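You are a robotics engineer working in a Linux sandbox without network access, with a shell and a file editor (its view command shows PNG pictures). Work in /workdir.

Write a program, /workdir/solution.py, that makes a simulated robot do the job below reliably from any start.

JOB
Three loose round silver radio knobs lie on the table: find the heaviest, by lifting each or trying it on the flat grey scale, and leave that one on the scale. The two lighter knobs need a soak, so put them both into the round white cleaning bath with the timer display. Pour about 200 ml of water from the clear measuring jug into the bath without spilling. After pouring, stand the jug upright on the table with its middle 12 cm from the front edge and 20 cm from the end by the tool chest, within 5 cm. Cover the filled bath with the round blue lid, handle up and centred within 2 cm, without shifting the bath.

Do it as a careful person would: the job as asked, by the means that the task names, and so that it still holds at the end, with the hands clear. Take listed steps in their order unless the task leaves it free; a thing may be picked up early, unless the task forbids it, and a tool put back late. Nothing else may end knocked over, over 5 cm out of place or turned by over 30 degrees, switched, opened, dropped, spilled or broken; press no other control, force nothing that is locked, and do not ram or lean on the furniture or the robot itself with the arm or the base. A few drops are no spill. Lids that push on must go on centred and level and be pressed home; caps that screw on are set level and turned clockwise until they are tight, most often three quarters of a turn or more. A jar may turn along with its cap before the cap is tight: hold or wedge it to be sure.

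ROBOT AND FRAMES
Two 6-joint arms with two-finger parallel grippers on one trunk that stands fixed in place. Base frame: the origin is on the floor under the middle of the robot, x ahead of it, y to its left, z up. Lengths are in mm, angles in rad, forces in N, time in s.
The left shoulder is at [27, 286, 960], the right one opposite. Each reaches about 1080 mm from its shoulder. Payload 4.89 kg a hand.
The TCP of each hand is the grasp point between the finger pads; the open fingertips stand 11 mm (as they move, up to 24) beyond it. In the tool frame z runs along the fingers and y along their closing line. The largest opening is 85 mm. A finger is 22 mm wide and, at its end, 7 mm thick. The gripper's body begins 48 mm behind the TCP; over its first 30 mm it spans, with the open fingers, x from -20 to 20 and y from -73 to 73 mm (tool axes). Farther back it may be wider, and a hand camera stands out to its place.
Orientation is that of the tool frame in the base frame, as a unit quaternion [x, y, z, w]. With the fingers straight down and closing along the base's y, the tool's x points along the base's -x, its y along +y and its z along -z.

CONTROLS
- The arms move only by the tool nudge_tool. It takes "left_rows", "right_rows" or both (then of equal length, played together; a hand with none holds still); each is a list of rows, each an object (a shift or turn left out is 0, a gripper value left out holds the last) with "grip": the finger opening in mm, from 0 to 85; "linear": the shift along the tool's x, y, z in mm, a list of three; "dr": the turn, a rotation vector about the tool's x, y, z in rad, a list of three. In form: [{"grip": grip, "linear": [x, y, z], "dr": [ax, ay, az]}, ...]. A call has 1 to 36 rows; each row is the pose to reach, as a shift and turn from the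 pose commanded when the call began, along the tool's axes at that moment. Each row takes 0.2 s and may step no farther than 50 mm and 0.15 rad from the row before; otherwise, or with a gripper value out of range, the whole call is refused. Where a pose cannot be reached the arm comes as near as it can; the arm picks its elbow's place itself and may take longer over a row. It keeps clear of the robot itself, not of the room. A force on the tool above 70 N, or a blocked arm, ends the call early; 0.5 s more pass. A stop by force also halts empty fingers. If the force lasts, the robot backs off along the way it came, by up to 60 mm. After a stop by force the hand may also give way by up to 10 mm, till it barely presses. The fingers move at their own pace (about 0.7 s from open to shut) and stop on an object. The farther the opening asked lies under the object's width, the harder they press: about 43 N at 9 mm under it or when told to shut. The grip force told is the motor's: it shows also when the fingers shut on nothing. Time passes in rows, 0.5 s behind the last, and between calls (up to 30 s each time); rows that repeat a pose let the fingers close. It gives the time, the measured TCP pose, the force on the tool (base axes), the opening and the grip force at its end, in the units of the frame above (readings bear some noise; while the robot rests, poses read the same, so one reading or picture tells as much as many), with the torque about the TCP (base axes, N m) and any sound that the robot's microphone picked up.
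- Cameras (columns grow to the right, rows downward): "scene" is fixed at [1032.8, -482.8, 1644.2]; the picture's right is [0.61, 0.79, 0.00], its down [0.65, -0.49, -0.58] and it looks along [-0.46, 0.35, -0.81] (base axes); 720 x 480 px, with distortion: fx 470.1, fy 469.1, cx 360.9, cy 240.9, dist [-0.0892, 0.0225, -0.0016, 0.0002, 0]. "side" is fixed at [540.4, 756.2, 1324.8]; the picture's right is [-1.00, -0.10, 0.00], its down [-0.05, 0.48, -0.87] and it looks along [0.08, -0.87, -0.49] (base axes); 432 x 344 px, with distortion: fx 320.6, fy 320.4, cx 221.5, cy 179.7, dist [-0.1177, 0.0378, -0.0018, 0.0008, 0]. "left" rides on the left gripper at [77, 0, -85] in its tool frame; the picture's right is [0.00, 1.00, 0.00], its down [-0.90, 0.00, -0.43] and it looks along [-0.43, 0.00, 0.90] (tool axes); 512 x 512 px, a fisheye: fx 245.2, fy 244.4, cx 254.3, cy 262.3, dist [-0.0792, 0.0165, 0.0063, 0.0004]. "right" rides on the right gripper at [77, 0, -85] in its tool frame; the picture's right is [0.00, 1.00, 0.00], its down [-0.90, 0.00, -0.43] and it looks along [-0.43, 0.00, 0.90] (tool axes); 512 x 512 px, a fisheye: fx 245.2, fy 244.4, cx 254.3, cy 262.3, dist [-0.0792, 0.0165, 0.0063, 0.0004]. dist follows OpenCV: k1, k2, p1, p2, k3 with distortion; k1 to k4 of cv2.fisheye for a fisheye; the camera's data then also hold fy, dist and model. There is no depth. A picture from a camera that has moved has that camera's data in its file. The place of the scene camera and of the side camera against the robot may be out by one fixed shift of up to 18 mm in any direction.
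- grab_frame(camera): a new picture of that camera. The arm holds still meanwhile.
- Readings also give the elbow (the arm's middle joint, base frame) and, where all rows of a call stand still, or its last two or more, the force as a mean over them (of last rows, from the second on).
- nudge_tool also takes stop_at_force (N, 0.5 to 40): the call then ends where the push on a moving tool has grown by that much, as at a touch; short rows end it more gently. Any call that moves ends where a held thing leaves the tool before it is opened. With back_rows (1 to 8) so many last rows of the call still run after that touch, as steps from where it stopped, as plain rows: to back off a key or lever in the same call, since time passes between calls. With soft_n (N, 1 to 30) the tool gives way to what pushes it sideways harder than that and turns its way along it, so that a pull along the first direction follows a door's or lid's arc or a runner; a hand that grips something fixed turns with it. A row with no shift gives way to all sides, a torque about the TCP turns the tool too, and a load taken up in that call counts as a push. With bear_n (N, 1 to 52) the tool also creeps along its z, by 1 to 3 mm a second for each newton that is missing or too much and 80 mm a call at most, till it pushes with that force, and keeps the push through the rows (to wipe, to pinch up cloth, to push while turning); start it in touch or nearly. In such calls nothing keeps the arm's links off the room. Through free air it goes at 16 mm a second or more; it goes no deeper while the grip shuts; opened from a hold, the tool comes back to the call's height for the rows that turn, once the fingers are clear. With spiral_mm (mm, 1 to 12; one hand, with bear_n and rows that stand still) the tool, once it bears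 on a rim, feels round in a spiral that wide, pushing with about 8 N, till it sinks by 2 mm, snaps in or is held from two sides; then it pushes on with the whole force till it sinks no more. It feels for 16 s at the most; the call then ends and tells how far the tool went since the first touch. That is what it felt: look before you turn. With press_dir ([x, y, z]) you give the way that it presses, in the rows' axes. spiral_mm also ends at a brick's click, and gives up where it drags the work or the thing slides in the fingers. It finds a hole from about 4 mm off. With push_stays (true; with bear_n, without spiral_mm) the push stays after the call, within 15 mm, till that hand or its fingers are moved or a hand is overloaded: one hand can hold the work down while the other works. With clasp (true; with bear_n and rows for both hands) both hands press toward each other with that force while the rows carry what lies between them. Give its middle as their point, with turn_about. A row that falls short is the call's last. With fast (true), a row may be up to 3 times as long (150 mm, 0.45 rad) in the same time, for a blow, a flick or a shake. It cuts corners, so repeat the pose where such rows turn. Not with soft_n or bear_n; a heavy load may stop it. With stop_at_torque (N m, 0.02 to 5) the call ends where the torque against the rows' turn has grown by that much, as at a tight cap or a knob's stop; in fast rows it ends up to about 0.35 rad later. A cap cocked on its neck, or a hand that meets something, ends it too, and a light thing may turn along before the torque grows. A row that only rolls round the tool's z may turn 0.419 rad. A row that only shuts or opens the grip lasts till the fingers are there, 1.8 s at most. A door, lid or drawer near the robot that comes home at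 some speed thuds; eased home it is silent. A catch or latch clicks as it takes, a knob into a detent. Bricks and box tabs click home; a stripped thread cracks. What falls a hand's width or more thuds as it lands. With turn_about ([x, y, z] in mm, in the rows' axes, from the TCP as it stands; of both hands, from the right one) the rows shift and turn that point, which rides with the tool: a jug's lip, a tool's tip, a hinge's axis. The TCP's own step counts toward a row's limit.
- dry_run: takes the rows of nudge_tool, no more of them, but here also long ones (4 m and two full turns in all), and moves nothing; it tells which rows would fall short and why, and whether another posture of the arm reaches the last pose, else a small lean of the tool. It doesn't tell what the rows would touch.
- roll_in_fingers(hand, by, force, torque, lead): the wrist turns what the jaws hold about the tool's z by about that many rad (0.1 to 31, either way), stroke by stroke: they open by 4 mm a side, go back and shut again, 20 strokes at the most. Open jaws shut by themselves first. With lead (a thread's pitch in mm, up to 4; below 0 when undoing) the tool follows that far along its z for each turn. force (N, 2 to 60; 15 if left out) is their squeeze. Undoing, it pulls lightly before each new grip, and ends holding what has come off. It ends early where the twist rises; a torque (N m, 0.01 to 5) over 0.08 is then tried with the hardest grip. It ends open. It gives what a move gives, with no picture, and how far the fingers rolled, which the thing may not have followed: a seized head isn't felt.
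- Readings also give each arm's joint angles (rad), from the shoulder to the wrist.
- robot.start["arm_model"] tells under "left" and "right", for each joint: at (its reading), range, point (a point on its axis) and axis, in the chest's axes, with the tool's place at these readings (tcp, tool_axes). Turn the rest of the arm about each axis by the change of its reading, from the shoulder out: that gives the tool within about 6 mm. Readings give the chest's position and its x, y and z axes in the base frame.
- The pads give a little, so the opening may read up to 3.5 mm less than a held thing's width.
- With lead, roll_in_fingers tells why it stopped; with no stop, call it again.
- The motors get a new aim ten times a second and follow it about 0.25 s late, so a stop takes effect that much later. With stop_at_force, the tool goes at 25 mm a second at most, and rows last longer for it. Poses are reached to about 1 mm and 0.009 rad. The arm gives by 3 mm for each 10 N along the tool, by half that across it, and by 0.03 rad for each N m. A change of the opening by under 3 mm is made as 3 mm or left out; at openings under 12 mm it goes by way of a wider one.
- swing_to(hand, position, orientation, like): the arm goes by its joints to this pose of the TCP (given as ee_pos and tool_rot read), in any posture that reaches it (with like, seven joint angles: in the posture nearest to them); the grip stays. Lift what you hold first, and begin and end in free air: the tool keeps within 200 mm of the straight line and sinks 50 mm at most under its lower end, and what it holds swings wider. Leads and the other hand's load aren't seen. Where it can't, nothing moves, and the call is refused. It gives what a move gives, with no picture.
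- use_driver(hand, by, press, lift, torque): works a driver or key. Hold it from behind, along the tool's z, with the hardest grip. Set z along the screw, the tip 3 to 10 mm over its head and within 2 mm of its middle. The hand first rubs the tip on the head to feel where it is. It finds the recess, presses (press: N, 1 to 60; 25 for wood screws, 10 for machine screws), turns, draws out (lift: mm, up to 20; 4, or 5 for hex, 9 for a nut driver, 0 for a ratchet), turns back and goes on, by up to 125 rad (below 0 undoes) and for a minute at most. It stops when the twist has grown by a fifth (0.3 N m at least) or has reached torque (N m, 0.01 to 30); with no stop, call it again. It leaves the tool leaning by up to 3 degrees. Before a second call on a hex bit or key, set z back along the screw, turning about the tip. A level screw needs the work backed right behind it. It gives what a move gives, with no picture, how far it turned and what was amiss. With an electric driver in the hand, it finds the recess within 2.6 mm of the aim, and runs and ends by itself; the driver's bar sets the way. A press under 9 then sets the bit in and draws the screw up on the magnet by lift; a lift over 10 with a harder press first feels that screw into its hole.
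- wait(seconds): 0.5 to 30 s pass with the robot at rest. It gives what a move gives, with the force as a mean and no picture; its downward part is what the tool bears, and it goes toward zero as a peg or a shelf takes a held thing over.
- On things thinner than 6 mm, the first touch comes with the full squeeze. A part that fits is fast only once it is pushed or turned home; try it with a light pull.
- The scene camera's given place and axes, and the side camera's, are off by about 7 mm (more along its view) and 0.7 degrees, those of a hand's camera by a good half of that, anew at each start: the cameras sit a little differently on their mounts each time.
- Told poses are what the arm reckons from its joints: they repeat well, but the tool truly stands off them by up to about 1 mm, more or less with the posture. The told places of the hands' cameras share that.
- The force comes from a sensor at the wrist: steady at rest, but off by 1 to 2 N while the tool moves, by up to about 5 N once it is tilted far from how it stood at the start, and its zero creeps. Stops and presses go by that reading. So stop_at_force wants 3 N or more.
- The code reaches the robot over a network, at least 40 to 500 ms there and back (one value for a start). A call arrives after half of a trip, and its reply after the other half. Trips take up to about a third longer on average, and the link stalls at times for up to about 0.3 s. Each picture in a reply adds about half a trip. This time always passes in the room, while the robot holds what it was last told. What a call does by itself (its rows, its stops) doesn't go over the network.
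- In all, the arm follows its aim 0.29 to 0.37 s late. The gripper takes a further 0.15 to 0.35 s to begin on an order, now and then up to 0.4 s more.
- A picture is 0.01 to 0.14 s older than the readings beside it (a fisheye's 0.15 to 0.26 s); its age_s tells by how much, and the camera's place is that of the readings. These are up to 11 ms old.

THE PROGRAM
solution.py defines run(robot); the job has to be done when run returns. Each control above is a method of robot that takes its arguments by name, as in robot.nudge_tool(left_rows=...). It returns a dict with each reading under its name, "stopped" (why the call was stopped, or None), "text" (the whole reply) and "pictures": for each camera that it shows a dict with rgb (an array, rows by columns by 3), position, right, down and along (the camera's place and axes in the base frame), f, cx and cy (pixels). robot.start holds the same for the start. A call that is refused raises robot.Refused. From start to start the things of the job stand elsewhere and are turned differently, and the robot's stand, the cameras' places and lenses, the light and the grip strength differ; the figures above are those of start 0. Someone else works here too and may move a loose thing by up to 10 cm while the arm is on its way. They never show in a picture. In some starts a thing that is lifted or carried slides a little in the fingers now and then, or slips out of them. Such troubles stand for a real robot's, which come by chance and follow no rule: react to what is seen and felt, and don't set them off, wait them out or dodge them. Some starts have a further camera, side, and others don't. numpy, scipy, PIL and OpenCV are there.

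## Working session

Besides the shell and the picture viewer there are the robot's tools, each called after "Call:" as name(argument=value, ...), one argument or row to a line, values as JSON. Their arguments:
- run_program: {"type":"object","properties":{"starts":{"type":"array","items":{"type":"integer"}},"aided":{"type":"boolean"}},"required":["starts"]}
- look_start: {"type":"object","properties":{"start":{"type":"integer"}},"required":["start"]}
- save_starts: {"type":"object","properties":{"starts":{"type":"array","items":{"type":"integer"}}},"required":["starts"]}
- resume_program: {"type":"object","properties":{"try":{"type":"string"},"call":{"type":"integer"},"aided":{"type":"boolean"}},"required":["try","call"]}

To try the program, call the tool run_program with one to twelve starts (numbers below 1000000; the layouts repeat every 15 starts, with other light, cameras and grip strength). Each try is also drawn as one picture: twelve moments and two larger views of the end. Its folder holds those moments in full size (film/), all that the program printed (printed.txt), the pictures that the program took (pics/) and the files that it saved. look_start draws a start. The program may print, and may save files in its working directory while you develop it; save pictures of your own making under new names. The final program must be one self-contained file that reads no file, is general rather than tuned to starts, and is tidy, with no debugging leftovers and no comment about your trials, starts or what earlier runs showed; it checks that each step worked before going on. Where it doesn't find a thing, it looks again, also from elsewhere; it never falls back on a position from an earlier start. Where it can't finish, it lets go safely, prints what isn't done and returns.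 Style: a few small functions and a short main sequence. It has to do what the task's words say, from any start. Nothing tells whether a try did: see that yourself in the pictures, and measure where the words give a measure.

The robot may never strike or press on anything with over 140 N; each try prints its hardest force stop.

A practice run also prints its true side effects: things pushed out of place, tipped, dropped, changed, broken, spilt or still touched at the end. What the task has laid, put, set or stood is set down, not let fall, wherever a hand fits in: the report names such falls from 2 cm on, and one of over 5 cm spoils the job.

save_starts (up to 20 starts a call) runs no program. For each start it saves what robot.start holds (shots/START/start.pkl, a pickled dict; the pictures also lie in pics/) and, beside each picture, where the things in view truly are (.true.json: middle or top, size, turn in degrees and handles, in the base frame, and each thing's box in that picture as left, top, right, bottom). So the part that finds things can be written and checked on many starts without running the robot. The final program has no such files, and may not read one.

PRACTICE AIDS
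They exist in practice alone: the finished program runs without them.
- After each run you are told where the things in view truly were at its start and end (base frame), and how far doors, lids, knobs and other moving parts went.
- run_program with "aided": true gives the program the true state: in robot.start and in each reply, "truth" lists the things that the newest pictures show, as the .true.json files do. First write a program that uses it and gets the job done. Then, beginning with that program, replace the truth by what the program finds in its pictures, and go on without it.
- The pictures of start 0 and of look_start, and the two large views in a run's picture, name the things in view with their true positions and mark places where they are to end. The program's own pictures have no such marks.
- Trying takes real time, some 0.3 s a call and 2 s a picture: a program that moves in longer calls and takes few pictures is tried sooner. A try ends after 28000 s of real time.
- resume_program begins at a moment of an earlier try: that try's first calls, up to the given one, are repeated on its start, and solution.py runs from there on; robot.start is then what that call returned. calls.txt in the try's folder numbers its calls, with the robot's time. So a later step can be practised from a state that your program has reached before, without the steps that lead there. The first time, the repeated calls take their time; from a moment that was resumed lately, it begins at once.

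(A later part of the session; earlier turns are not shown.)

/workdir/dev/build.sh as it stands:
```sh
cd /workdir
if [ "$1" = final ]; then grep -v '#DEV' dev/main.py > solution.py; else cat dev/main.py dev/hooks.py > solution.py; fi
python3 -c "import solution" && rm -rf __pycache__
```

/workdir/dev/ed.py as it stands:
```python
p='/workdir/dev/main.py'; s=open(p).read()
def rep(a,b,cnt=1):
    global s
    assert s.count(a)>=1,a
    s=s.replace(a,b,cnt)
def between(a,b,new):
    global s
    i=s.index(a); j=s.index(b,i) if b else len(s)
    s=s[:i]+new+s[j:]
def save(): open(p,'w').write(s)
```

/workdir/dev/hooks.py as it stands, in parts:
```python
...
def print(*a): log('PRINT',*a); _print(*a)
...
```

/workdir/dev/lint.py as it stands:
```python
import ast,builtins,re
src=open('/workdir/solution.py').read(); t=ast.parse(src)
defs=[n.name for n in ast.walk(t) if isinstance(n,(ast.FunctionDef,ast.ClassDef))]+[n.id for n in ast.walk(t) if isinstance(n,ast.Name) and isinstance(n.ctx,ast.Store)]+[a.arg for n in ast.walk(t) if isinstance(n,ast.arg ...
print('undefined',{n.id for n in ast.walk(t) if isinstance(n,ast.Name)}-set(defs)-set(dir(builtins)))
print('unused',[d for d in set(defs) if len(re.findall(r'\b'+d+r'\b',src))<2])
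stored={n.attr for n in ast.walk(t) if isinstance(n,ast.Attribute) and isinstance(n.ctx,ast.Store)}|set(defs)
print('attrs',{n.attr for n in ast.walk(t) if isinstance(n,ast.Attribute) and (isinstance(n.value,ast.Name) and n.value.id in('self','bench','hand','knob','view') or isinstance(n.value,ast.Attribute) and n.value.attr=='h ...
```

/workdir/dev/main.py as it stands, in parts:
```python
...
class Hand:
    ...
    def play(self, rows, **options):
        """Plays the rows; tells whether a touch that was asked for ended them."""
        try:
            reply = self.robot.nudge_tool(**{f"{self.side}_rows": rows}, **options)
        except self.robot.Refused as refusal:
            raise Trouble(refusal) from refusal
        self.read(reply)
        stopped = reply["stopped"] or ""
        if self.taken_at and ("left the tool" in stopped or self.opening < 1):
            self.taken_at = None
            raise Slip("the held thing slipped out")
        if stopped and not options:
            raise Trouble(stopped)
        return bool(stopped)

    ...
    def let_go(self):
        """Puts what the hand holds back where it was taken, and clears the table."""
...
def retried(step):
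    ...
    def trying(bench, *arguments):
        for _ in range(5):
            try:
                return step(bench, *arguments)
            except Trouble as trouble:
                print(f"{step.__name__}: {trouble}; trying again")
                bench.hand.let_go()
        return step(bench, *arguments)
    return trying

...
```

Call:
run_program(
  starts=[2010,2011,2012,2013,2014,2015,2016,2017,2018,2019,2020,2021],
)

```text
start 2010: the program ran to its end; ended at 563 s after 247 calls; force stops 0; side effects: none; picture: runs/033_start2010/film.png
truly, at the start (base frame, mm): pulled tuning knob middle [671.0, 38.0, 749.0], turned -180.0 degrees; parts scale pan top [513.0, 220.0, 758.0], turned -90.0 degrees; pulled tone knob middle [620.0, -46.0, 749.0], turned 174.0 degrees; ultrasonic bath middle [892.0, -140.0, 800.0], turned -180.0 degrees; pulled tone knob middle [603.0, -150.0, 749.0], turned 22.0 degrees; water jug middle [469.0, -279.0, 812.0], turned -87.0 degrees; table end top [480.0, -180.0, 740.0], turned -90.0 degrees; bath lid middle [478.0, 31.0, 756.0], turned -94.0 degrees; parts scale tare button middle [409.0, 165.0, 759.0], slid to -0.0 (shut 0.0, open 2.0); parts scale middle [495.0, 220.0, 749.0], turned -90.0 degrees
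truly, at the end (base frame, mm): pulled tuning knob middle [510.0, 220.0, 767.0], turned -179.0 degrees; parts scale pan top [513.0, 220.0, 758.0], turned -90.0 degrees; pulled tone knob middle [909.0, -146.0, 804.0], turned -171.0 degrees; ultrasonic bath middle [892.0, -140.0, 800.0], turned -180.0 degrees; pulled tone knob middle [876.0, -156.0, 804.0], turned 48.0 degrees; water jug middle [504.0, -167.0, 812.0], turned -1.0 degrees; table end top [480.0, -180.0, 740.0], turned -90.0 degrees; bath lid middle [892.0, -153.0, 871.0], turned -93.0 degrees; sponge middle [620.0, -270.0, 756.0]; tuner circuit board middle [780.0, 25.0, 749.0], turned -82.0 degrees; bath start button middle [857.0, -47.0, 774.0], slid to -0.0 (shut 0.0, open 2.0)
truly, parts that move: parts scale tare button slides from 0 (shut) to 2 (open) mm: -0 at the start, -0 to -0 on the way, -0 at the end; bath start button slides from 0 (shut) to 2 (open) mm: -0 at the start, -0 to -0 on the way, -0 at the end; dial cord pulley turns from 0 (shut) to 360 (open) degrees: 0 at the start, 0 to 0 on the way, 0 at the end; dial cord pulley turns from 0 (shut) to 360 (open) degrees: 0 at the start, 0 to 0 on the way, 0 at the end; dial cord pulley turns from 0 (shut) to 360 (open) degrees: -0 at the start, -0 to -0 on the way, -0 at the end; soldering station power button slides from 0 (shut) to 2 (open) mm: -0 at the start, -0 to -0 on the way, -0 at the end; soldering station heat knob turns from 0 (shut) to 270 (open) degrees: 0 at the start, 0 to 0 on the way, 0 at the end; dial cord pulley turns from 0 (shut) to 360 (open) degrees: -0 at the start, -0 to -0 on the way, -0 at the end
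The 29 mm knob weighs 14 g
The 29 mm knob weighs 14 g
The 41 mm knob weighs 30 g
202 ml poured

start 2011: the program ran to its end; ended at 555 s after 248 calls; force stops 0; side effects: none; picture: runs/033_start2011/film.png
truly, at the start (base frame, mm): pulled tuning knob middle [696.0, 16.0, 749.0], turned 162.0 degrees; parts scale pan top [513.0, 220.0, 758.0], turned -90.0 degrees; pulled tone knob middle [791.0, -67.0, 749.0], turned -44.0 degrees; ultrasonic bath middle [930.0, -186.0, 800.0], turned -90.0 degrees; pulled tone knob middle [604.0, -135.0, 749.0], turned -53.0 degrees; water jug middle [439.0, -226.0, 812.0], turned 14.0 degrees; table end top [480.0, -180.0, 740.0], turned -90.0 degrees; bath lid middle [500.0, 28.0, 756.0], turned 3.0 degrees; parts scale middle [495.0, 220.0, 749.0], turned -90.0 degrees; parts scale tare button middle [409.0, 165.0, 759.0], slid to -0.0 (shut 0.0, open 2.0); sponge middle [620.0, -270.0, 756.0]
truly, at the end (base frame, mm): pulled tuning knob middle [511.0, 219.0, 767.0], turned 163.0 degrees; parts scale pan top [513.0, 220.0, 758.0], turned -90.0 degrees; pulled tone knob middle [963.0, -183.0, 804.0], turned 22.0 degrees; ultrasonic bath middle [930.0, -186.0, 800.0], turned -90.0 degrees; pulled tone knob middle [926.0, -192.0, 804.0], turned -30.0 degrees; water jug middle [505.0, -169.0, 812.0], turned 1.0 degrees; table end top [480.0, -180.0, 740.0], turned -90.0 degrees; bath lid middle [941.0, -186.0, 871.0], turned 3.0 degrees; sponge middle [620.0, -270.0, 756.0]; bath start button middle [837.0, -221.0, 774.0], slid to -0.0 (shut 0.0, open 2.0); tuner circuit board middle [780.0, 25.0, 749.0], turned -82.0 degrees
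truly, parts that move: parts scale tare button slides from 0 (shut) to 2 (open) mm: -0 at the start, -0 to -0 on the way, -0 at the end; bath start button slides from 0 (shut) to 2 (open) mm: -0 at the start, -0 to -0 on the way, -0 at the end; soldering station heat knob turns from 0 (shut) to 270 (open) degrees: 0 at the start, 0 to 0 on the way, 0 at the end; dial cord pulley turns from 0 (shut) to 360 (open) degrees: 0 at the start, 0 to 0 on the way, 0 at the end; dial cord pulley turns from 0 (shut) to 360 (open) degrees: 0 at the start, 0 to 0 on the way, 0 at the end; dial cord pulley turns from 0 (shut) to 360 (open) degrees: -0 at the start, -0 to -0 on the way, -0 at the end; dial cord pulley turns from 0 (shut) to 360 (open) degrees: -0 at the start, -0 to -0 on the way, -0 at the end; soldering station power button slides from 0 (shut) to 2 (open) mm: -0 at the start, -0 to -0 on the way, -0 at the end
The 29 mm knob weighs 14 g
The 29 mm knob weighs 14 g
The 41 mm knob weighs 30 g
209 ml poured

start 2012: the program ran to its end; ended at 603 s after 261 calls; force stops 0; side effects: none; picture: runs/033_start2012/film.png
truly, at the start (base frame, mm): pulled tuning knob middle [676.0, 116.0, 749.0], turned 69.0 degrees; parts scale pan top [513.0, 270.0, 758.0], turned -90.0 degrees; pulled tone knob middle [653.0, 12.0, 749.0], turned 116.0 degrees; ultrasonic bath middle [902.0, -97.0, 800.0], turned -101.0 degrees; pulled tone knob middle [613.0, -104.0, 749.0], turned 142.0 degrees; water jug middle [477.0, -188.0, 812.0], turned 106.0 degrees; table end top [480.0, -130.0, 740.0], turned -90.0 degrees; bath lid middle [480.0, 70.0, 756.0], turned -90.0 degrees; parts scale tare button middle [409.0, 215.0, 759.0], slid to -0.0 (shut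 0.0, open 2.0); parts scale middle [495.0, 270.0, 749.0], turned -90.0 degrees; sponge middle [620.0, -220.0, 756.0]; sorting tray middle [678.0, 265.0, 750.0], turned -90.0 degrees; tuner circuit board middle [780.0, 75.0, 749.0], turned -82.0 degrees
truly, at the end (base frame, mm): pulled tuning knob middle [512.0, 270.0, 767.0], turned 138.0 degrees; parts scale pan top [513.0, 270.0, 758.0], turned -90.0 degrees; pulled tone knob middle [934.0, -91.0, 804.0], turned 138.0 degrees; ultrasonic bath middle [902.0, -97.0, 800.0], turned -101.0 degrees; pulled tone knob middle [898.0, -105.0, 804.0], turned -158.0 degrees; water jug middle [504.0, -120.0, 812.0], turned -1.0 degrees; table end top [480.0, -130.0, 740.0], turned -90.0 degrees; bath lid middle [913.0, -99.0, 871.0], turned -90.0 degrees; sponge middle [620.0, -220.0, 756.0]; tuner circuit board middle [780.0, 75.0, 749.0], turned -82.0 degrees; dial cord pulley middle [647.0, 515.0, 756.0], turned to 0.0 degrees (shut 0.0, open 360.0)
truly, parts that move: parts scale tare button slides from 0 (shut) to 2 (open) mm: -0 at the start, -0 to -0 on the way, -0 at the end; dial cord pulley turns from 0 (shut) to 360 (open) degrees: 0 at the start, 0 to 0 on the way, 0 at the end; bath start button slides from 0 (shut) to 2 (open) mm: -0 at the start, -0 to -0 on the way, -0 at the end; dial cord pulley turns from 0 (shut) to 360 (open) degrees: 0 at the start, 0 to 0 on the way, 0 at the end; dial cord pulley turns from 0 (shut) to 360 (open) degrees: -0 at the start, -0 to -0 on the way, -0 at the end; dial cord pulley turns from 0 (shut) to 360 (open) degrees: -0 at the start, -0 to -0 on the way, -0 at the end; soldering station heat knob turns from 0 (shut) to 270 (open) degrees: 0 at the start, 0 to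 0 on the way, 0 at the end; soldering station power button slides from 0 (shut) to 2 (open) mm: -0 at the start, -0 to -0 on the way, -0 at the end
weigh_knob: the fingers shut to 0 mm; trying again
The 29 mm knob weighs 14 g
The 29 mm knob weighs 14 g
The 41 mm knob weighs 30 g
198 ml poured

start 2013: the program ran to its end; ended at 511 s after 245 calls; force stops 0; side effects: none; picture: runs/033_start2013/film.png
truly, at the start (base frame, mm): pulled tuning knob middle [648.0, -7.0, 749.0], turned 59.0 degrees; parts scale pan top [463.0, 170.0, 758.0], turned -90.0 degrees; pulled tone knob middle [612.0, -84.0, 749.0], turned -65.0 degrees; ultrasonic bath middle [791.0, -331.0, 800.0], turned -20.0 degrees; pulled tone knob middle [579.0, -224.0, 749.0], turned 38.0 degrees; water jug middle [364.0, -272.0, 812.0], turned -88.0 degrees; table end top [430.0, -230.0, 740.0], turned -90.0 degrees; bath lid middle [447.0, -18.0, 756.0], turned -82.0 degrees; parts scale tare button middle [359.0, 115.0, 759.0], slid to -0.0 (shut 0.0, open 2.0); parts scale middle [445.0, 170.0, 749.0], turned -90.0 degrees; sorting tray middle [628.0, 165.0, 750.0], turned -90.0 degrees
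truly, at the end (base frame, mm): pulled tuning knob middle [461.0, 170.0, 767.0], turned 59.0 degrees; parts scale pan top [463.0, 170.0, 758.0], turned -90.0 degrees; pulled tone knob middle [811.0, -316.0, 804.0], turned -55.0 degrees; ultrasonic bath middle [791.0, -331.0, 800.0], turned -21.0 degrees; pulled tone knob middle [778.0, -320.0, 804.0], turned 47.0 degrees; water jug middle [457.0, -217.0, 812.0], turned 1.0 degrees; table end top [430.0, -230.0, 740.0], turned -90.0 degrees; bath lid middle [795.0, -319.0, 871.0], turned -79.0 degrees; sponge middle [570.0, -320.0, 756.0]; dial cord pulley middle [597.0, 415.0, 756.0], turned to 0.0 degrees (shut 0.0, open 360.0); tuner circuit board middle [730.0, -25.0, 749.0], turned -82.0 degrees
truly, parts that move: parts scale tare button slides from 0 (shut) to 2 (open) mm: -0 at the start, -0 to -0 on the way, -0 at the end; dial cord pulley turns from 0 (shut) to 360 (open) degrees: 0 at the start, 0 to 0 on the way, 0 at the end; bath start button slides from 0 (shut) to 2 (open) mm: -0 at the start, -0 to -0 on the way, -0 at the end; soldering station heat knob turns from 0 (shut) to 270 (open) degrees: 0 at the start, 0 to 0 on the way, 0 at the end; soldering station power button slides from 0 (shut) to 2 (open) mm: -0 at the start, -0 to -0 on the way, -0 at the end; dial cord pulley turns from 0 (shut) to 360 (open) degrees: 0 at the start, 0 to 0 on the way, 0 at the end; dial cord pulley turns from 0 (shut) to 360 (open) degrees: -0 at the start, -0 to -0 on the way, -0 at the end; dial cord pulley turns from 0 (shut) to 360 (open) degrees: -0 at the start, -0 to -0 on the way, -0 at the end
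The 29 mm knob weighs 14 g
The 29 mm knob weighs 14 g
The 41 mm knob weighs 30 g
197 ml poured

start 2014: the program ran to its end; ended at 264 s after 136 calls; force stops 0; side effects: none; picture: runs/033_start2014/film.png
truly, at the start (base frame, mm): pulled tuning knob middle [688.0, 53.0, 749.0], turned 173.0 degrees; parts scale pan top [513.0, 220.0, 758.0], turned -90.0 degrees; pulled tone knob middle [691.0, -34.0, 749.0], turned 31.0 degrees; ultrasonic bath middle [872.0, -196.0, 800.0], turned -7.0 degrees; pulled tone knob middle [655.0, -105.0, 749.0], turned -14.0 degrees; water jug middle [444.0, -271.0, 812.0], turned 86.0 degrees; table end top [480.0, -180.0, 740.0], turned -90.0 degrees; bath lid middle [523.0, 22.0, 756.0], turned -94.0 degrees; parts scale middle [495.0, 220.0, 749.0], turned -90.0 degrees; sponge middle [620.0, -270.0, 756.0]; parts scale tare button middle [409.0, 165.0, 759.0], slid to -0.0 (shut 0.0, open 2.0); sorting tray middle [678.0, 215.0, 750.0], turned -90.0 degrees
truly, at the end (base frame, mm): pulled tuning knob middle [554.0, 182.0, 777.0], turned -60.0 degrees; parts scale pan top [513.0, 220.0, 758.0], turned -90.0 degrees; pulled tone knob middle [692.0, -34.0, 749.0], turned 29.0 degrees; ultrasonic bath middle [872.0, -196.0, 800.0], turned -7.0 degrees; pulled tone knob middle [655.0, -105.0, 749.0], turned -14.0 degrees; water jug middle [444.0, -271.0, 812.0], turned 86.0 degrees; table end top [480.0, -180.0, 740.0], turned -90.0 degrees; bath lid middle [523.0, 22.0, 756.0], turned -94.0 degrees; parts scale middle [495.0, 220.0, 749.0], turned -90.0 degrees; parts scale tare button middle [409.0, 165.0, 759.0], slid to -0.0 (shut 0.0, open 2.0); sorting tray middle [678.0, 215.0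, 750.0], turned -90.0 degrees; tuner circuit board middle [780.0, 25.0, 749.0], turned -82.0 degrees; dial cord pulley middle [647.0, 465.0, 756.0], turned to 0.0 degrees (shut 0.0, open 360.0); three pulley bracket middle [655.0, 462.0, 753.0], turned -90.0 degrees; snapped dial cord middle [697.0, 504.0, 751.0]; soldering iron rest middle [890.0, 120.0, 766.0], turned -10.0 degrees
truly, parts that move: parts scale tare button slides from 0 (shut) to 2 (open) mm: -0 at the start, -0 to -0 on the way, -0 at the end; bath start button slides from 0 (shut) to 2 (open) mm: -0 at the start, -0 to -0 on the way, -0 at the end; soldering station heat knob turns from 0 (shut) to 270 (open) degrees: 0 at the start, 0 to 0 on the way, 0 at the end; dial cord pulley turns from 0 (shut) to 360 (open) degrees: 0 at the start, 0 to 0 on the way, 0 at the end; soldering station power button slides from 0 (shut) to 2 (open) mm: -0 at the start, -0 to -0 on the way, -0 at the end; dial cord pulley turns from 0 (shut) to 360 (open) degrees: 0 at the start, 0 to 0 on the way, 0 at the end; dial cord pulley turns from 0 (shut) to 360 (open) degrees: -0 at the start, -0 to -0 on the way, -0 at the end; dial cord pulley turns from 0 (shut) to 360 (open) degrees: -0 at the start, -0 to -0 on the way, -0 at the end
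The 29 mm knob weighs 14 g
The 29 mm knob weighs 14 g
weigh_knob: the held thing slipped out; trying again
Stopped: stopped in row 3 (right hand): the held thing left the tool; the commanded pose is now the measured one. Not done: weigh the knobs, leave the heaviest on the scale, soak the lighter knobs, make room for the jug, pour the water, stand the jug, cover the bath, check and withdraw

start 2015: the program ran to its end; ended at 540 s after 244 calls; force stops 0; side effects: none; picture: runs/033_start2015/film.png
truly, at the start (base frame, mm): pulled tuning knob middle [565.0, -50.0, 749.0], turned 148.0 degrees; parts scale pan top [463.0, 170.0, 758.0], turned -90.0 degrees; pulled tone knob middle [637.0, -169.0, 749.0], turned -155.0 degrees; ultrasonic bath middle [784.0, -308.0, 800.0], turned -153.0 degrees; pulled tone knob middle [523.0, -201.0, 749.0], turned -50.0 degrees; water jug middle [414.0, -340.0, 812.0], turned -169.0 degrees; table end top [430.0, -230.0, 740.0], turned -90.0 degrees; bath lid middle [430.0, -30.0, 756.0], turned -90.0 degrees; parts scale tare button middle [359.0, 115.0, 759.0], slid to -0.0 (shut 0.0, open 2.0); parts scale middle [445.0, 170.0, 749.0], turned -90.0 degrees; sorting tray middle [628.0, 165.0, 750.0], turned -90.0 degrees; sponge middle [570.0, -320.0, 756.0]
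truly, at the end (base frame, mm): pulled tuning knob middle [461.0, 173.0, 767.0], turned 149.0 degrees; parts scale pan top [463.0, 170.0, 758.0], turned -90.0 degrees; pulled tone knob middle [807.0, -313.0, 804.0], turned -144.0 degrees; ultrasonic bath middle [784.0, -307.0, 800.0], turned -153.0 degrees; pulled tone knob middle [774.0, -319.0, 804.0], turned -19.0 degrees; water jug middle [454.0, -213.0, 812.0], turned 2.0 degrees; table end top [430.0, -230.0, 740.0], turned -90.0 degrees; bath lid middle [791.0, -318.0, 871.0], turned -89.0 degrees; sponge middle [570.0, -320.0, 756.0]; bath start button middle [710.0, -241.0, 774.0], slid to -0.0 (shut 0.0, open 2.0); dial cord pulley middle [597.0, 415.0, 756.0], turned to 0.0 degrees (shut 0.0, open 360.0); tuner circuit board middle [730.0, -25.0, 749.0], turned -82.0 degrees
truly, parts that move: parts scale tare button slides from 0 (shut) to 2 (open) mm: -0 at the start, -0 to -0 on the way, -0 at the end; bath start button slides from 0 (shut) to 2 (open) mm: -0 at the start, -0 to -0 on the way, -0 at the end; dial cord pulley turns from 0 (shut) to 360 (open) degrees: 0 at the start, 0 to 0 on the way, 0 at the end; soldering station power button slides from 0 (shut) to 2 (open) mm: -0 at the start, -0 to -0 on the way, -0 at the end; soldering station heat knob turns from 0 (shut) to 270 (open) degrees: 0 at the start, 0 to 0 on the way, 0 at the end; dial cord pulley turns from 0 (shut) to 360 (open) degrees: 0 at the start, 0 to 0 on the way, 0 at the end; dial cord pulley turns from 0 (shut) to 360 (open) degrees: -0 at the start, -0 to -0 on the way, -0 at the end; dial cord pulley turns from 0 (shut) to 360 (open) degrees: -0 at the start, -0 to -0 on the way, -0 at the end
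The 29 mm knob weighs 14 g
The 29 mm knob weighs 14 g
The 41 mm knob weighs 30 g
201 ml poured

start 2016: the program ran to its end; ended at 476 s after 242 calls; force stops 0; side effects: none; picture: runs/033_start2016/film.png
truly, at the start (base frame, mm): pulled tuning knob middle [639.0, 4.0, 749.0], turned 130.0 degrees; parts scale pan top [463.0, 170.0, 758.0], turned -90.0 degrees; pulled tone knob middle [585.0, -83.0, 749.0], turned -29.0 degrees; ultrasonic bath middle [764.0, -313.0, 800.0], turned -36.0 degrees; pulled tone knob middle [505.0, -145.0, 749.0], turned -5.0 degrees; water jug middle [410.0, -305.0, 812.0], turned -90.0 degrees; table end top [430.0, -230.0, 740.0], turned -90.0 degrees; bath lid middle [430.0, -30.0, 756.0], turned -90.0 degrees; sponge middle [570.0, -320.0, 756.0]; sorting tray middle [628.0, 165.0, 750.0], turned -90.0 degrees; parts scale middle [445.0, 170.0, 749.0], turned -90.0 degrees; bath start button middle [738.0, -408.0, 774.0], slid to -0.0 (shut 0.0, open 2.0); parts scale tare button middle [359.0, 115.0, 759.0], slid to -0.0 (shut 0.0, open 2.0)
truly, at the end (base frame, mm): pulled tuning knob middle [460.0, 169.0, 767.0], turned 130.0 degrees; parts scale pan top [463.0, 170.0, 758.0], turned -90.0 degrees; pulled tone knob middle [788.0, -301.0, 804.0], turned -18.0 degrees; ultrasonic bath middle [764.0, -313.0, 800.0], turned -36.0 degrees; pulled tone knob middle [754.0, -306.0, 804.0], turned 17.0 degrees; water jug middle [453.0, -218.0, 812.0], turned -1.0 degrees; table end top [430.0, -230.0, 740.0], turned -90.0 degrees; bath lid middle [771.0, -304.0, 871.0], turned -90.0 degrees; sponge middle [570.0, -320.0, 756.0]; bath start button middle [738.0, -408.0, 774.0], slid to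 -0.0 (shut 0.0, open 2.0); dial cord pulley middle [597.0, 415.0, 756.0], turned to 0.0 degrees (shut 0.0, open 360.0); tuner circuit board middle [730.0, -25.0, 749.0], turned -82.0 degrees
truly, parts that move: bath start button slides from 0 (shut) to 2 (open) mm: -0 at the start, -0 to -0 on the way, -0 at the end; parts scale tare button slides from 0 (shut) to 2 (open) mm: -0 at the start, -0 to -0 on the way, -0 at the end; dial cord pulley turns from 0 (shut) to 360 (open) degrees: 0 at the start, 0 to 0 on the way, 0 at the end; soldering station power button slides from 0 (shut) to 2 (open) mm: -0 at the start, -0 to -0 on the way, -0 at the end; soldering station heat knob turns from 0 (shut) to 270 (open) degrees: 0 at the start, 0 to 0 on the way, 0 at the end; dial cord pulley turns from 0 (shut) to 360 (open) degrees: 0 at the start, 0 to 0 on the way, 0 at the end; dial cord pulley turns from 0 (shut) to 360 (open) degrees: -0 at the start, -0 to -0 on the way, -0 at the end; dial cord pulley turns from 0 (shut) to 360 (open) degrees: -0 at the start, -0 to -0 on the way, -0 at the end
The 29 mm knob weighs 14 g
The 29 mm knob weighs 14 g
The 41 mm knob weighs 30 g
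199 ml poured

start 2017: the program ran to its end; ended at 524 s after 260 calls; force stops 0; side effects: none; picture: runs/033_start2017/film.png
truly, at the start (base frame, mm): pulled tuning knob middle [634.0, -11.0, 749.0], turned -112.0 degrees; parts scale pan top [463.0, 220.0, 758.0], turned -90.0 degrees; pulled tone knob middle [657.0, -92.0, 749.0], turned 122.0 degrees; ultrasonic bath middle [829.0, -275.0, 800.0], turned -98.0 degrees; pulled tone knob middle [472.0, -115.0, 749.0], turned 56.0 degrees; water jug middle [415.0, -250.0, 812.0], turned 0.0 degrees; table end top [430.0, -180.0, 740.0], turned -90.0 degrees; bath lid middle [430.0, 20.0, 756.0], turned -90.0 degrees; parts scale middle [445.0, 220.0, 749.0], turned -90.0 degrees; sorting tray middle [628.0, 215.0, 750.0], turned -90.0 degrees; parts scale tare button middle [359.0, 165.0, 759.0], slid to -0.0 (shut 0.0, open 2.0); tuner circuit board middle [730.0, 25.0, 749.0], turned -82.0 degrees; sponge middle [570.0, -270.0, 756.0]
truly, at the end (base frame, mm): pulled tuning knob middle [461.0, 218.0, 767.0], turned -113.0 degrees; parts scale pan top [463.0, 220.0, 758.0], turned -90.0 degrees; pulled tone knob middle [858.0, -275.0, 804.0], turned 132.0 degrees; ultrasonic bath middle [829.0, -275.0, 800.0], turned -98.0 degrees; pulled tone knob middle [825.0, -281.0, 804.0], turned 165.0 degrees; water jug middle [456.0, -170.0, 812.0], turned 0.0 degrees; table end top [430.0, -180.0, 740.0], turned -90.0 degrees; bath lid middle [841.0, -278.0, 871.0], turned -90.0 degrees; sponge middle [570.0, -270.0, 756.0]; bath start button middle [732.0, -297.0, 774.0], slid to -0.0 (shut 0.0, open 2.0); dial cord pulley middle [597.0, 465.0, 756.0], turned to 0.0 degrees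 (shut 0.0, open 360.0); three pulley bracket middle [605.0, 462.0, 753.0], turned -90.0 degrees; dial cord pulley middle [606.0, 468.0, 747.0], turned to -0.0 degrees (shut 0.0, open 360.0); tuner circuit board middle [730.0, 25.0, 749.0], turned -82.0 degrees
truly, parts that move: parts scale tare button slides from 0 (shut) to 2 (open) mm: -0 at the start, -0 to -0 on the way, -0 at the end; dial cord pulley turns from 0 (shut) to 360 (open) degrees: 0 at the start, 0 to 0 on the way, 0 at the end; dial cord pulley turns from 0 (shut) to 360 (open) degrees: -0 at the start, -0 to -0 on the way, -0 at the end; bath start button slides from 0 (shut) to 2 (open) mm: -0 at the start, -0 to -0 on the way, -0 at the end; dial cord pulley turns from 0 (shut) to 360 (open) degrees: 0 at the start, 0 to 0 on the way, 0 at the end; soldering station power button slides from 0 (shut) to 2 (open) mm: -0 at the start, -0 to -0 on the way, -0 at the end; soldering station heat knob turns from 0 (shut) to 270 (open) degrees: 0 at the start, 0 to 0 on the way, 0 at the end; dial cord pulley turns from 0 (shut) to 360 (open) degrees: -0 at the start, -0 to -0 on the way, -0 at the end
The 29 mm knob weighs 14 g
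The 29 mm knob weighs 14 g
return_knob: the fingers shut to 0 mm; trying again
The 41 mm knob weighs 30 g
194 ml poured

start 2018: the program ran to its end; ended at 784 s after 312 calls; force stops 0; side effects: none; picture: runs/033_start2018/film.png
truly, at the start (base frame, mm): pulled tuning knob middle [689.0, 30.0, 749.0], turned -39.0 degrees; parts scale pan top [513.0, 220.0, 758.0], turned -90.0 degrees; pulled tone knob middle [784.0, -103.0, 749.0], turned 178.0 degrees; ultrasonic bath middle [849.0, -273.0, 800.0], turned -116.0 degrees; pulled tone knob middle [605.0, -156.0, 749.0], turned -94.0 degrees; water jug middle [460.0, -255.0, 812.0], turned -90.0 degrees; table end top [480.0, -180.0, 740.0], turned -90.0 degrees; bath lid middle [480.0, 20.0, 756.0], turned -90.0 degrees; parts scale tare button middle [409.0, 165.0, 759.0], slid to -0.0 (shut 0.0, open 2.0); parts scale middle [495.0, 220.0, 749.0], turned -90.0 degrees; sponge middle [620.0, -270.0, 756.0]
truly, at the end (base frame, mm): pulled tuning knob middle [510.0, 221.0, 767.0], turned -39.0 degrees; parts scale pan top [513.0, 220.0, 758.0], turned -90.0 degrees; pulled tone knob middle [877.0, -275.0, 804.0], turned -171.0 degrees; ultrasonic bath middle [849.0, -273.0, 800.0], turned -116.0 degrees; pulled tone knob middle [843.0, -280.0, 804.0], turned -34.0 degrees; water jug middle [509.0, -163.0, 812.0], turned 2.0 degrees; table end top [480.0, -180.0, 740.0], turned -90.0 degrees; bath lid middle [859.0, -279.0, 871.0], turned -86.0 degrees; sponge middle [620.0, -270.0, 756.0]; tuner circuit board middle [780.0, 25.0, 749.0], turned -82.0 degrees
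truly, parts that move: parts scale tare button slides from 0 (shut) to 2 (open) mm: -0 at the start, -0 to -0 on the way, -0 at the end; bath start button slides from 0 (shut) to 2 (open) mm: -0 at the start, -0 to -0 on the way, -0 at the end; dial cord pulley turns from 0 (shut) to 360 (open) degrees: 0 at the start, 0 to 0 on the way, 0 at the end; soldering station heat knob turns from 0 (shut) to 270 (open) degrees: 0 at the start, 0 to 0 on the way, 0 at the end; soldering station power button slides from 0 (shut) to 2 (open) mm: -0 at the start, -0 to -0 on the way, -0 at the end; dial cord pulley turns from 0 (shut) to 360 (open) degrees: 0 at the start, 0 to 0 on the way, 0 at the end; dial cord pulley turns from 0 (shut) to 360 (open) degrees: -0 at the start, -0 to -0 on the way, -0 at the end; dial cord pulley turns from 0 (shut) to 360 (open) degrees: -0 at the start, -0 to -0 on the way, -0 at the end
The 29 mm knob weighs 14 g
The 29 mm knob weighs 14 g
The 41 mm knob weighs 30 g
162 ml poured
pour: the jug has slid 30 mm in the fingers; trying again
214 ml poured

start 2019: the program ran to its end; ended at 599 s after 256 calls; force stops 0; side effects: none; picture: runs/033_start2019/film.png
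truly, at the start (base frame, mm): pulled tuning knob middle [681.0, -9.0, 749.0], turned -176.0 degrees; parts scale pan top [513.0, 220.0, 758.0], turned -90.0 degrees; pulled tone knob middle [599.0, -29.0, 749.0], turned 26.0 degrees; ultrasonic bath middle [818.0, -196.0, 800.0], turned -93.0 degrees; pulled tone knob middle [553.0, -117.0, 749.0], turned 44.0 degrees; water jug middle [423.0, -294.0, 812.0], turned -89.0 degrees; table end top [480.0, -180.0, 740.0], turned -90.0 degrees; bath lid middle [439.0, 29.0, 756.0], turned 168.0 degrees; sponge middle [620.0, -270.0, 756.0]; parts scale tare button middle [409.0, 165.0, 759.0], slid to -0.0 (shut 0.0, open 2.0); parts scale middle [495.0, 220.0, 749.0], turned -90.0 degrees
truly, at the end (base frame, mm): pulled tuning knob middle [510.0, 219.0, 767.0], turned -176.0 degrees; parts scale pan top [513.0, 220.0, 758.0], turned -90.0 degrees; pulled tone knob middle [813.0, -202.0, 804.0], turned 56.0 degrees; ultrasonic bath middle [818.0, -196.0, 800.0], turned -93.0 degrees; pulled tone knob middle [847.0, -191.0, 804.0], turned 61.0 degrees; water jug middle [503.0, -171.0, 812.0], turned 0.0 degrees; table end top [480.0, -180.0, 740.0], turned -90.0 degrees; bath lid middle [830.0, -197.0, 871.0], turned 168.0 degrees; sponge middle [620.0, -270.0, 756.0]; tuner circuit board middle [780.0, 25.0, 749.0], turned -82.0 degrees
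truly, parts that move: parts scale tare button slides from 0 (shut) to 2 (open) mm: -0 at the start, -0 to -0 on the way, -0 at the end; bath start button slides from 0 (shut) to 2 (open) mm: -0 at the start, -0 to -0 on the way, -0 at the end; dial cord pulley turns from 0 (shut) to 360 (open) degrees: 0 at the start, 0 to 0 on the way, 0 at the end; dial cord pulley turns from 0 (shut) to 360 (open) degrees: 0 at the start, 0 to 0 on the way, 0 at the end; dial cord pulley turns from 0 (shut) to 360 (open) degrees: -0 at the start, -0 to -0 on the way, -0 at the end; dial cord pulley turns from 0 (shut) to 360 (open) degrees: -0 at the start, -0 to -0 on the way, -0 at the end; soldering station power button slides from 0 (shut) to 2 (open) mm: -0 at the start, -0 to -0 on the way, -0 at the end; soldering station heat knob turns from 0 (shut) to 270 (open) degrees: 0 at the start, 0 to 0 on the way, 0 at the end
The 29 mm knob weighs 14 g
weigh_knob: the fingers shut to 0 mm; trying again
The 29 mm knob weighs 14 g
The 41 mm knob weighs 30 g
198 ml poured

start 2020: the program ran to its end; ended at 658 s after 310 calls; force stops 0; side effects: none; picture: runs/033_start2020/film.png
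truly, at the start (base frame, mm): pulled tuning knob middle [641.0, 63.0, 749.0], turned -51.0 degrees; parts scale pan top [513.0, 220.0, 758.0], turned -90.0 degrees; pulled tone knob middle [711.0, -64.0, 749.0], turned 23.0 degrees; ultrasonic bath middle [854.0, -140.0, 800.0], turned -101.0 degrees; pulled tone knob middle [651.0, -97.0, 749.0], turned -90.0 degrees; water jug middle [416.0, -265.0, 812.0], turned 93.0 degrees; table end top [480.0, -180.0, 740.0], turned -90.0 degrees; bath lid middle [480.0, 20.0, 756.0], turned -90.0 degrees; sponge middle [620.0, -270.0, 756.0]; parts scale middle [495.0, 220.0, 749.0], turned -90.0 degrees; parts scale tare button middle [409.0, 165.0, 759.0], slid to -0.0 (shut 0.0, open 2.0); bath start button middle [756.0, -156.0, 774.0], slid to -0.0 (shut 0.0, open 2.0); sorting tray middle [678.0, 215.0, 750.0], turned -90.0 degrees
truly, at the end (base frame, mm): pulled tuning knob middle [511.0, 220.0, 767.0], turned -94.0 degrees; parts scale pan top [513.0, 220.0, 758.0], turned -90.0 degrees; pulled tone knob middle [883.0, -135.0, 804.0], turned 45.0 degrees; ultrasonic bath middle [854.0, -140.0, 800.0], turned -102.0 degrees; pulled tone knob middle [847.0, -148.0, 805.0], turned 78.0 degrees; water jug middle [506.0, -166.0, 812.0], turned 2.0 degrees; table end top [480.0, -180.0, 740.0], turned -90.0 degrees; bath lid middle [865.0, -143.0, 871.0], turned -87.0 degrees; sponge middle [620.0, -270.0, 756.0]; bath start button middle [756.0, -155.0, 774.0], slid to -0.0 (shut 0.0, open 2.0); tuner circuit board middle [780.0, 25.0, 749.0], turned -82.0 degrees
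truly, parts that move: parts scale tare button slides from 0 (shut) to 2 (open) mm: -0 at the start, -0 to -0 on the way, -0 at the end; bath start button slides from 0 (shut) to 2 (open) mm: -0 at the start, -0 to -0 on the way, -0 at the end; dial cord pulley turns from 0 (shut) to 360 (open) degrees: 0 at the start, 0 to 0 on the way, 0 at the end; dial cord pulley turns from 0 (shut) to 360 (open) degrees: -0 at the start, -0 to -0 on the way, -0 at the end; dial cord pulley turns from 0 (shut) to 360 (open) degrees: -0 at the start, -0 to -0 on the way, -0 at the end; dial cord pulley turns from 0 (shut) to 360 (open) degrees: 0 at the start, 0 to 0 on the way, 0 at the end; soldering station heat knob turns from 0 (shut) to 270 (open) degrees: 0 at the start, 0 to 0 on the way, 0 at the end; soldering station power button slides from 0 (shut) to 2 (open) mm: -0 at the start, -0 to -0 on the way, -0 at the end
weigh_knob: the held thing slipped out; trying again
The 29 mm knob weighs 14 g
The 29 mm knob weighs 14 g
The 41 mm knob weighs 30 g
soak_knob: the held thing slipped out; trying again
192 ml poured

start 2021: the program ran to its end; ended at 550 s after 251 calls; force stops 0; side effects: none; picture: runs/033_start2021/film.png
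truly, at the start (base frame, mm): pulled tuning knob middle [565.0, 42.0, 749.0], turned 127.0 degrees; parts scale pan top [463.0, 220.0, 758.0], turned -90.0 degrees; pulled tone knob middle [703.0, -117.0, 749.0], turned -152.0 degrees; ultrasonic bath middle [803.0, -246.0, 800.0], turned -91.0 degrees; pulled tone knob middle [563.0, -169.0, 749.0], turned 102.0 degrees; water jug middle [410.0, -255.0, 812.0], turned -90.0 degrees; table end top [430.0, -180.0, 740.0], turned -90.0 degrees; bath lid middle [430.0, 20.0, 756.0], turned -90.0 degrees; parts scale tare button middle [359.0, 165.0, 759.0], slid to -0.0 (shut 0.0, open 2.0); parts scale middle [445.0, 220.0, 749.0], turned -90.0 degrees; sponge middle [570.0, -270.0, 756.0]
truly, at the end (base frame, mm): pulled tuning knob middle [460.0, 220.0, 767.0], turned 128.0 degrees; parts scale pan top [463.0, 220.0, 758.0], turned -90.0 degrees; pulled tone knob middle [832.0, -242.0, 804.0], turned -119.0 degrees; ultrasonic bath middle [803.0, -246.0, 800.0], turned -91.0 degrees; pulled tone knob middle [798.0, -250.0, 804.0], turned 165.0 degrees; water jug middle [454.0, -168.0, 812.0], turned 0.0 degrees; table end top [430.0, -180.0, 740.0], turned -90.0 degrees; bath lid middle [815.0, -246.0, 871.0], turned -90.0 degrees; sponge middle [570.0, -270.0, 756.0]; bath start button middle [710.0, -279.0, 774.0], slid to -0.0 (shut 0.0, open 2.0); dial cord pulley middle [597.0, 465.0, 756.0], turned to 0.0 degrees (shut 0.0, open 360.0); three pulley bracket middle [605.0, 462.0, 753.0], turned -90.0 degrees; tuner circuit board middle [730.0, 25.0, 749.0], turned -82.0 degrees
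truly, parts that move: parts scale tare button slides from 0 (shut) to 2 (open) mm: -0 at the start, -0 to -0 on the way, -0 at the end; bath start button slides from 0 (shut) to 2 (open) mm: -0 at the start, -0 to -0 on the way, -0 at the end; dial cord pulley turns from 0 (shut) to 360 (open) degrees: 0 at the start, 0 to 0 on the way, 0 at the end; soldering station heat knob turns from 0 (shut) to 270 (open) degrees: 0 at the start, 0 to 0 on the way, 0 at the end; soldering station power button slides from 0 (shut) to 2 (open) mm: -0 at the start, -0 to -0 on the way, -0 at the end; dial cord pulley turns from 0 (shut) to 360 (open) degrees: 0 at the start, 0 to 0 on the way, 0 at the end; dial cord pulley turns from 0 (shut) to 360 (open) degrees: -0 at the start, -0 to -0 on the way, -0 at the end; dial cord pulley turns from 0 (shut) to 360 (open) degrees: -0 at the start, -0 to -0 on the way, -0 at the end
The 29 mm knob weighs 14 g
The 29 mm knob weighs 14 g
The 41 mm knob weighs 30 g
191 ml poured
```

```bash
cd /workdir && tail -25 runs/033_start2014/log.txt; tail -30 runs/033_start2014/calls.txt | cut -c1-260; ls runs/033_start2014/pics | tail -8; echo; grep -n -i 'jug\|watch\|final\|slide\|PRINT\|stood' runs/033_start2018/log.txt | tail -40 | cut -c1-220
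```

```text
[82 v21] suggest knob (130, 130) [[285.0, 262.0], [321.0, 333.0], [318.0, 419.0]]
[86 v22] knob [ 655.6 -105.7] 740.0 [0.71 0.09]
[86 v22] knob [691.6 -34.7] 740.0 [0.63 0.26]
[88 v23] suggest knob (330, 330) [[323.0, 335.0], [319.0, 422.0]]
[91 v24] knob [692.2 -35.1] 740.0 [0.71 0.06]
[91 v24] knob [689.2  52.9] 740.0 [-0.06  0.62]
[94 v25] suggest knob (330, 330) [[320.0, 421.0]]
[97 v26] knob [690.   52.1] 740.0 [-0.02  0.64]
[99 v27] knob [689.9  52.8] 740.0 [0.68]
[101 v28] knob [692.  -34.7] 740.0 [0.71]
[103 v29] knob [ 655.  -105.3] 740.0 [0.74]
[103 v29] done survey_the_bench
[105 v30] knob [692.7 -34.5] 740.0 [0.68]
[134 v32] PRINT The 29 mm knob weighs 14 g
[140 v33] knob [510.6 217.5] 758.0 [0.67]
[165 v33] STOP stopped in row 10 (right hand): the force on the tool changed by as much as was asked; the [693.0, -34.1, 766.1] [0.2, -0.2, 0.6]
[172 v34] knob [ 655.6 -105.2] 740.0 [0.73]
[201 v36] PRINT The 29 mm knob weighs 14 g
[207 v37] knob [512.1 217.8] 758.0 [0.66]
[241 v38] knob [689.   52.1] 740.0 [0.67]
[261 v38] STOP stopped in row 7 (right hand): the held thing left the tool; the commanded pose is now the [544.4, 189.7, 820.4] [-0.8, 0.0, 2.2]
[261 v38] PRINT weigh_knob: the held thing slipped out; trying again
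[262 v38] STOP stopped in row 3 (right hand): the held thing left the tool; the commanded pose is now the [544.9, 189.0, 871.7] [0.4, 0.1, 0.0]
[262 v38] PRINT Stopped: stopped in row 3 (right hand): the held thing left the tool; the commanded pose is now the measured one. Not done: weigh the knobs, leave the heaviest on the scale, soak the lighter knobs, make room for the jug, pour the water, stand the jug, cover the bath, check and withdraw
[264 v38] end
107 200.1 s grab_frame
108 201.4 s wait
109 201.6 s grab_frame
110 203.9 s nudge_tool
111 205.6 s nudge_tool
112 207.2 s nudge_tool
113 207.5 s grab_frame
114 209.4 s nudge_tool
115 211.1 s nudge_tool
116 217.2 s nudge_tool
117 220.0 s nudge_tool
118 222.1 s nudge_tool
119 223.6 s nudge_tool
120 227.0 s nudge_tool
121 229.5 s nudge_tool
122 232.4 s nudge_tool
123 233.8 s nudge_tool
124 236.3 s nudge_tool
125 238.7 s nudge_tool
126 241.1 s nudge_tool
127 241.2 s grab_frame
128 243.1 s nudge_tool
129 244.9 s nudge_tool
130 251.8 s nudge_tool
131 254.7 s nudge_tool
132 257.0 s nudge_tool
133 258.6 s nudge_tool
134 261.1 s nudge_tool
135 262.3 s nudge_tool
136 264.0 s nudge_tool
132_right.json
132_right.png
134_right.json
134_right.png
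139_right.json
139_right.png
155_right.json
155_right.png

12:[84 v17] suggest jug (130, 130) [[92.0, 128.0]]
13:[87 v18] jug [ 458.8 -239.9] 61.3 0.97 446
27:[173 v34] PRINT The 29 mm knob weighs 14 g
32:[252 v38] PRINT The 29 mm knob weighs 14 g
35:[330 v42] PRINT The 41 mm knob weighs 30 g
47:[438 v50] done make_room_for_the_jug
48:[445 v51] jug [ 458.5 -240. ] 61.5 0.99 448
50:[456 v53] jug [ 458.4 -239.8] 61.4 0.98 447
52:[476 v57] jug at grip [0.4 0.3] 0.6 True
53:[482 v58] slide [48, 45, 18, 11, 16, 17, 13, 11, 15, 16, 15, 14, 15, 12]
54:[482 v58] watch 2 [ 426.  -284.8  992.1] tilt 3.31 w 4.0 gf 25.1 f [0.0, 0.4, -6.9] tq [-0.22, 0.19, 0.01] []
55:[490 v59] slide [55, 43, 17, 16, 11, 9, 11, 12, 11, 10, 1, -4, -1, 8]
56:[490 v59] watch 0 [ 767.9 -270.2 1011.5] tilt 3.17 w 4.0 gf 25.6 f [-0.5, 0.1, -6.8] tq [0.1, -0.35, -0.03] []
58:[512 v59] final 62.7 keep 248 [ 961.7 -302.2  982.3] tilt 59.88 w 3.1 gf 24.1 f [-1.1, 0.5, -5.2] tq [-0.13, -0.1, -0.07] []
60:[534 v59] stood [ 532.5 -200.6  855.2] tilt 3.13 w 3.1 gf 23.8 f [0.4, 0.3, -4.8] tq [-0.09, -0.09, 0.02] []
61:[543 v60] jug [ 484.4 -171.9] 41.2 0.98 286
62:[543 v60] PRINT 162 ml poured
64:[555 v62] jug [ 484.3 -172. ] 41.2 0.97 286
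66:[575 v66] jug at grip [0.1 0.9] 0.61 True
67:[581 v67] slide [19, 11, 2, 5, 5, 5, 14, 19, 17, 13, 8, 11, 10, 7]
68:[581 v67] watch 30 [ 528.9 -205.3  991.7] tilt 3.18 w 4.0 gf 24.1 f [0.2, -0.3, -5.7] tq [-0.09, -0.13, 0.01] []
69:[581 v67] PRINT pour: the jug has slid 30 mm in the fingers; trying again
71:[608 v69] jug [ 483.1 -172.3] 41.2 0.98 285
73:[628 v73] jug at grip [ 0.4 -0.5] 0.67 True
74:[634 v74] slide [60, 54, 18, 11, 12, 13, 11, 9, 10, 14, 15, 13, 10, 8]
75:[634 v74] watch 0 [ 527.3 -140.5  991.9] tilt 3.28 w 4.0 gf 25.0 f [0.2, -0.3, -5.9] tq [0.21, -0.13, 0.01] []
76:[639 v75] slide [46, 41, 17, 19, 23, 22, 18, 15, 17, 22, 21, 20, 16, 11]
77:[639 v75] watch 0 [ 770.2 -298.2 1008.6] tilt 3.25 w 4.0 gf 25.5 f [0.1, 0.0, -5.6] tq [-0.01, -0.19, 0.0] []
79:[660 v75] final 62.7 keep 248 [ 957.3 -237.8  982.4] tilt 59.58 w 4.0 gf 24.7 f [-1.1, 0.4, -5.0] tq [0.11, -0.15, -0.04] []
81:[683 v75] stood [ 532.  -136.6  851.3] tilt 4.0 w 3.1 gf 24.4 f [-0.4, 0.6, -3.4] tq [-0.04, -0.01, -0.03] []
82:[692 v76] jug [ 492.2 -163.8] 34.6 0.98 234
83:[694 v77] jug [ 492.5 -163.6] 34.5 0.98 234
84:[694 v77] PRINT 214 ml poured
86:[696 v78] jug [ 492.4 -163.5] 34.7 0.97 235
87:[696 v78] done stand_the_jug
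97:[781 v83] jug [ 492.4 -163.5] 34.6 0.98 234
```

View /workdir/runs/033_start2014/film.png

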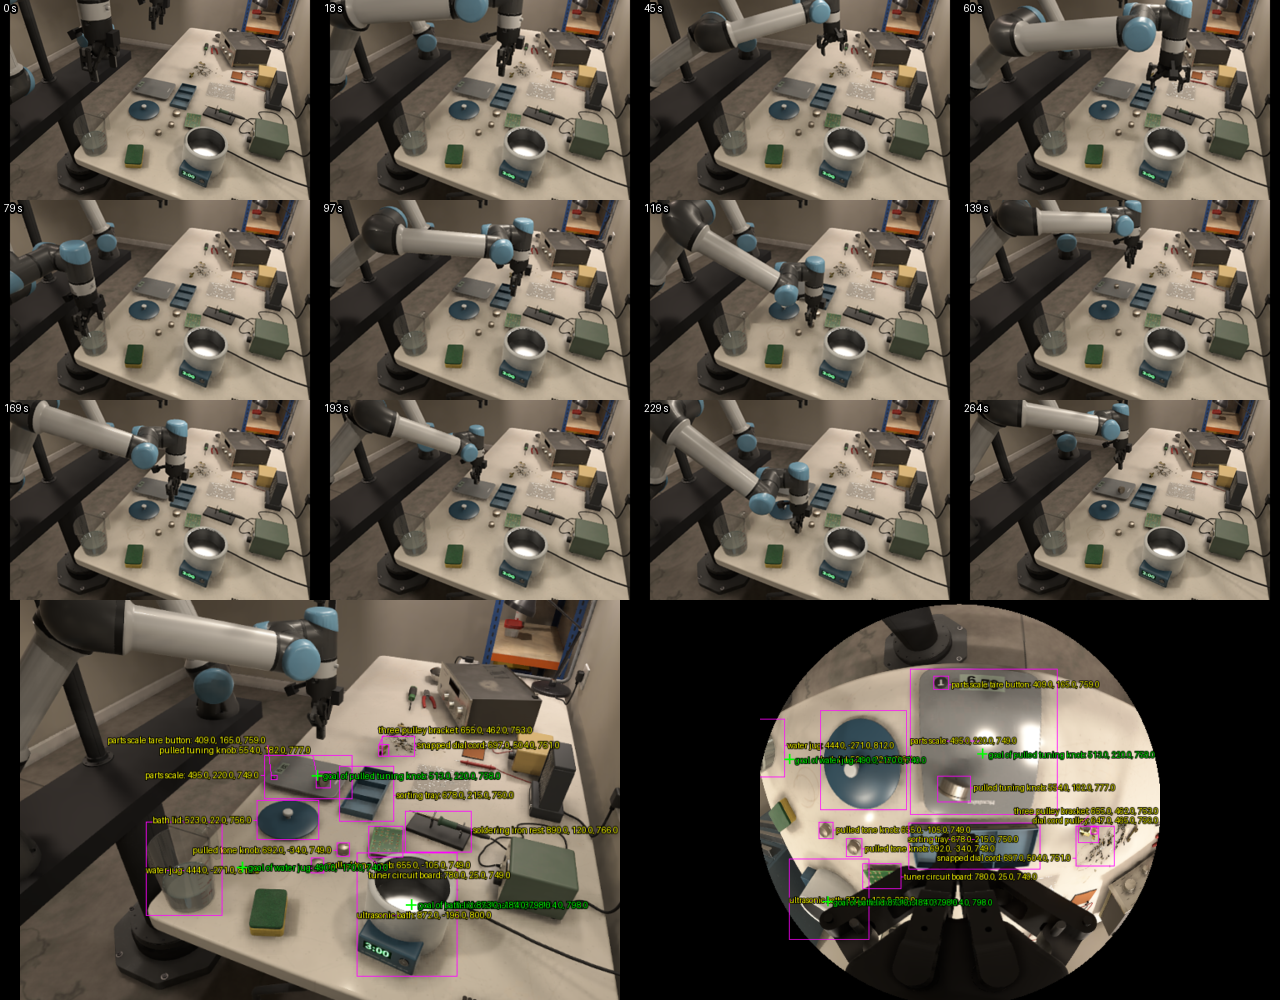

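```bash
cd /workdir/dev && cp main.py main_033.py && python3 - <<'E'
from ed import *
rep('''        if self.taken_at and ("left the tool" in stopped or self.opening < 1):
''','''        if "left the tool" in stopped or self.taken_at and self.opening < 1:
''')
rep('''                print(f"{step.__name__}: {trouble}; trying again")
                bench.hand.let_go()
''','''                print(f"{step.__name__}: {trouble}; trying again")
                with suppress(Slip):
                    bench.hand.let_go()
''')
save()
E
cd /workdir && sh dev/build.sh && python3 dev/lint.py; cat dev/x9.py
```

```text
undefined set()
unused ['__getattr__']
attrs set()

def things(r):
    t=r['truth']; return t['things'] if isinstance(t,dict) else t
def run(robot):
    hand=Hand(robot,'right'); Hand(robot,'left').move(LEFT_REST)
    bench=Bench(hand); survey_the_bench(bench); C=bench.corner
    rng=np.random.default_rng(int(abs(hand.mount[0])*1e6))
    bench.knobs.sort(key=lambda knob: knob.radius)
    @retried
    def drop(bench,knob):
        bench.find_knob(knob)
        with knob_in_hand(bench,knob):
            p=C+[265,390]+rng.uniform(-30,30,2)
            hand.rise(TABLE+175); hand.move(at(p,TABLE+175),DOWN)
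            hand.move(at(p,TABLE+rng.uniform(105,150)),Rotation.from_rotvec([-rng.uniform(0.85,1.15),0,0])*DOWN,spin=0.45); hand.grip(70)
            hand.move(at(p,TRAVEL),DOWN)
        knob.place,knob.fallen=p,True
    for knob in bench.knobs:
        drop(bench,knob); log('DROPPED')
        try:
            bench.find_knob(knob)
            u=min((u for u in things(robot.grab_frame(camera='right')) if 'pulled' in u['name']),key=lambda u:apart(u['centre'][:2],knob.place))
            print('found',u['centre'],u['tilt'],(knob.place-u['centre'][:2]).round())
            weigh_knob(bench,knob)
            if knob.radius<20: soak_knob(bench,knob,1 if knob is bench.knobs[0] else -1)
        except Trouble as t: print('FAIL',t); hand.let_go()
    hand.rise()
```

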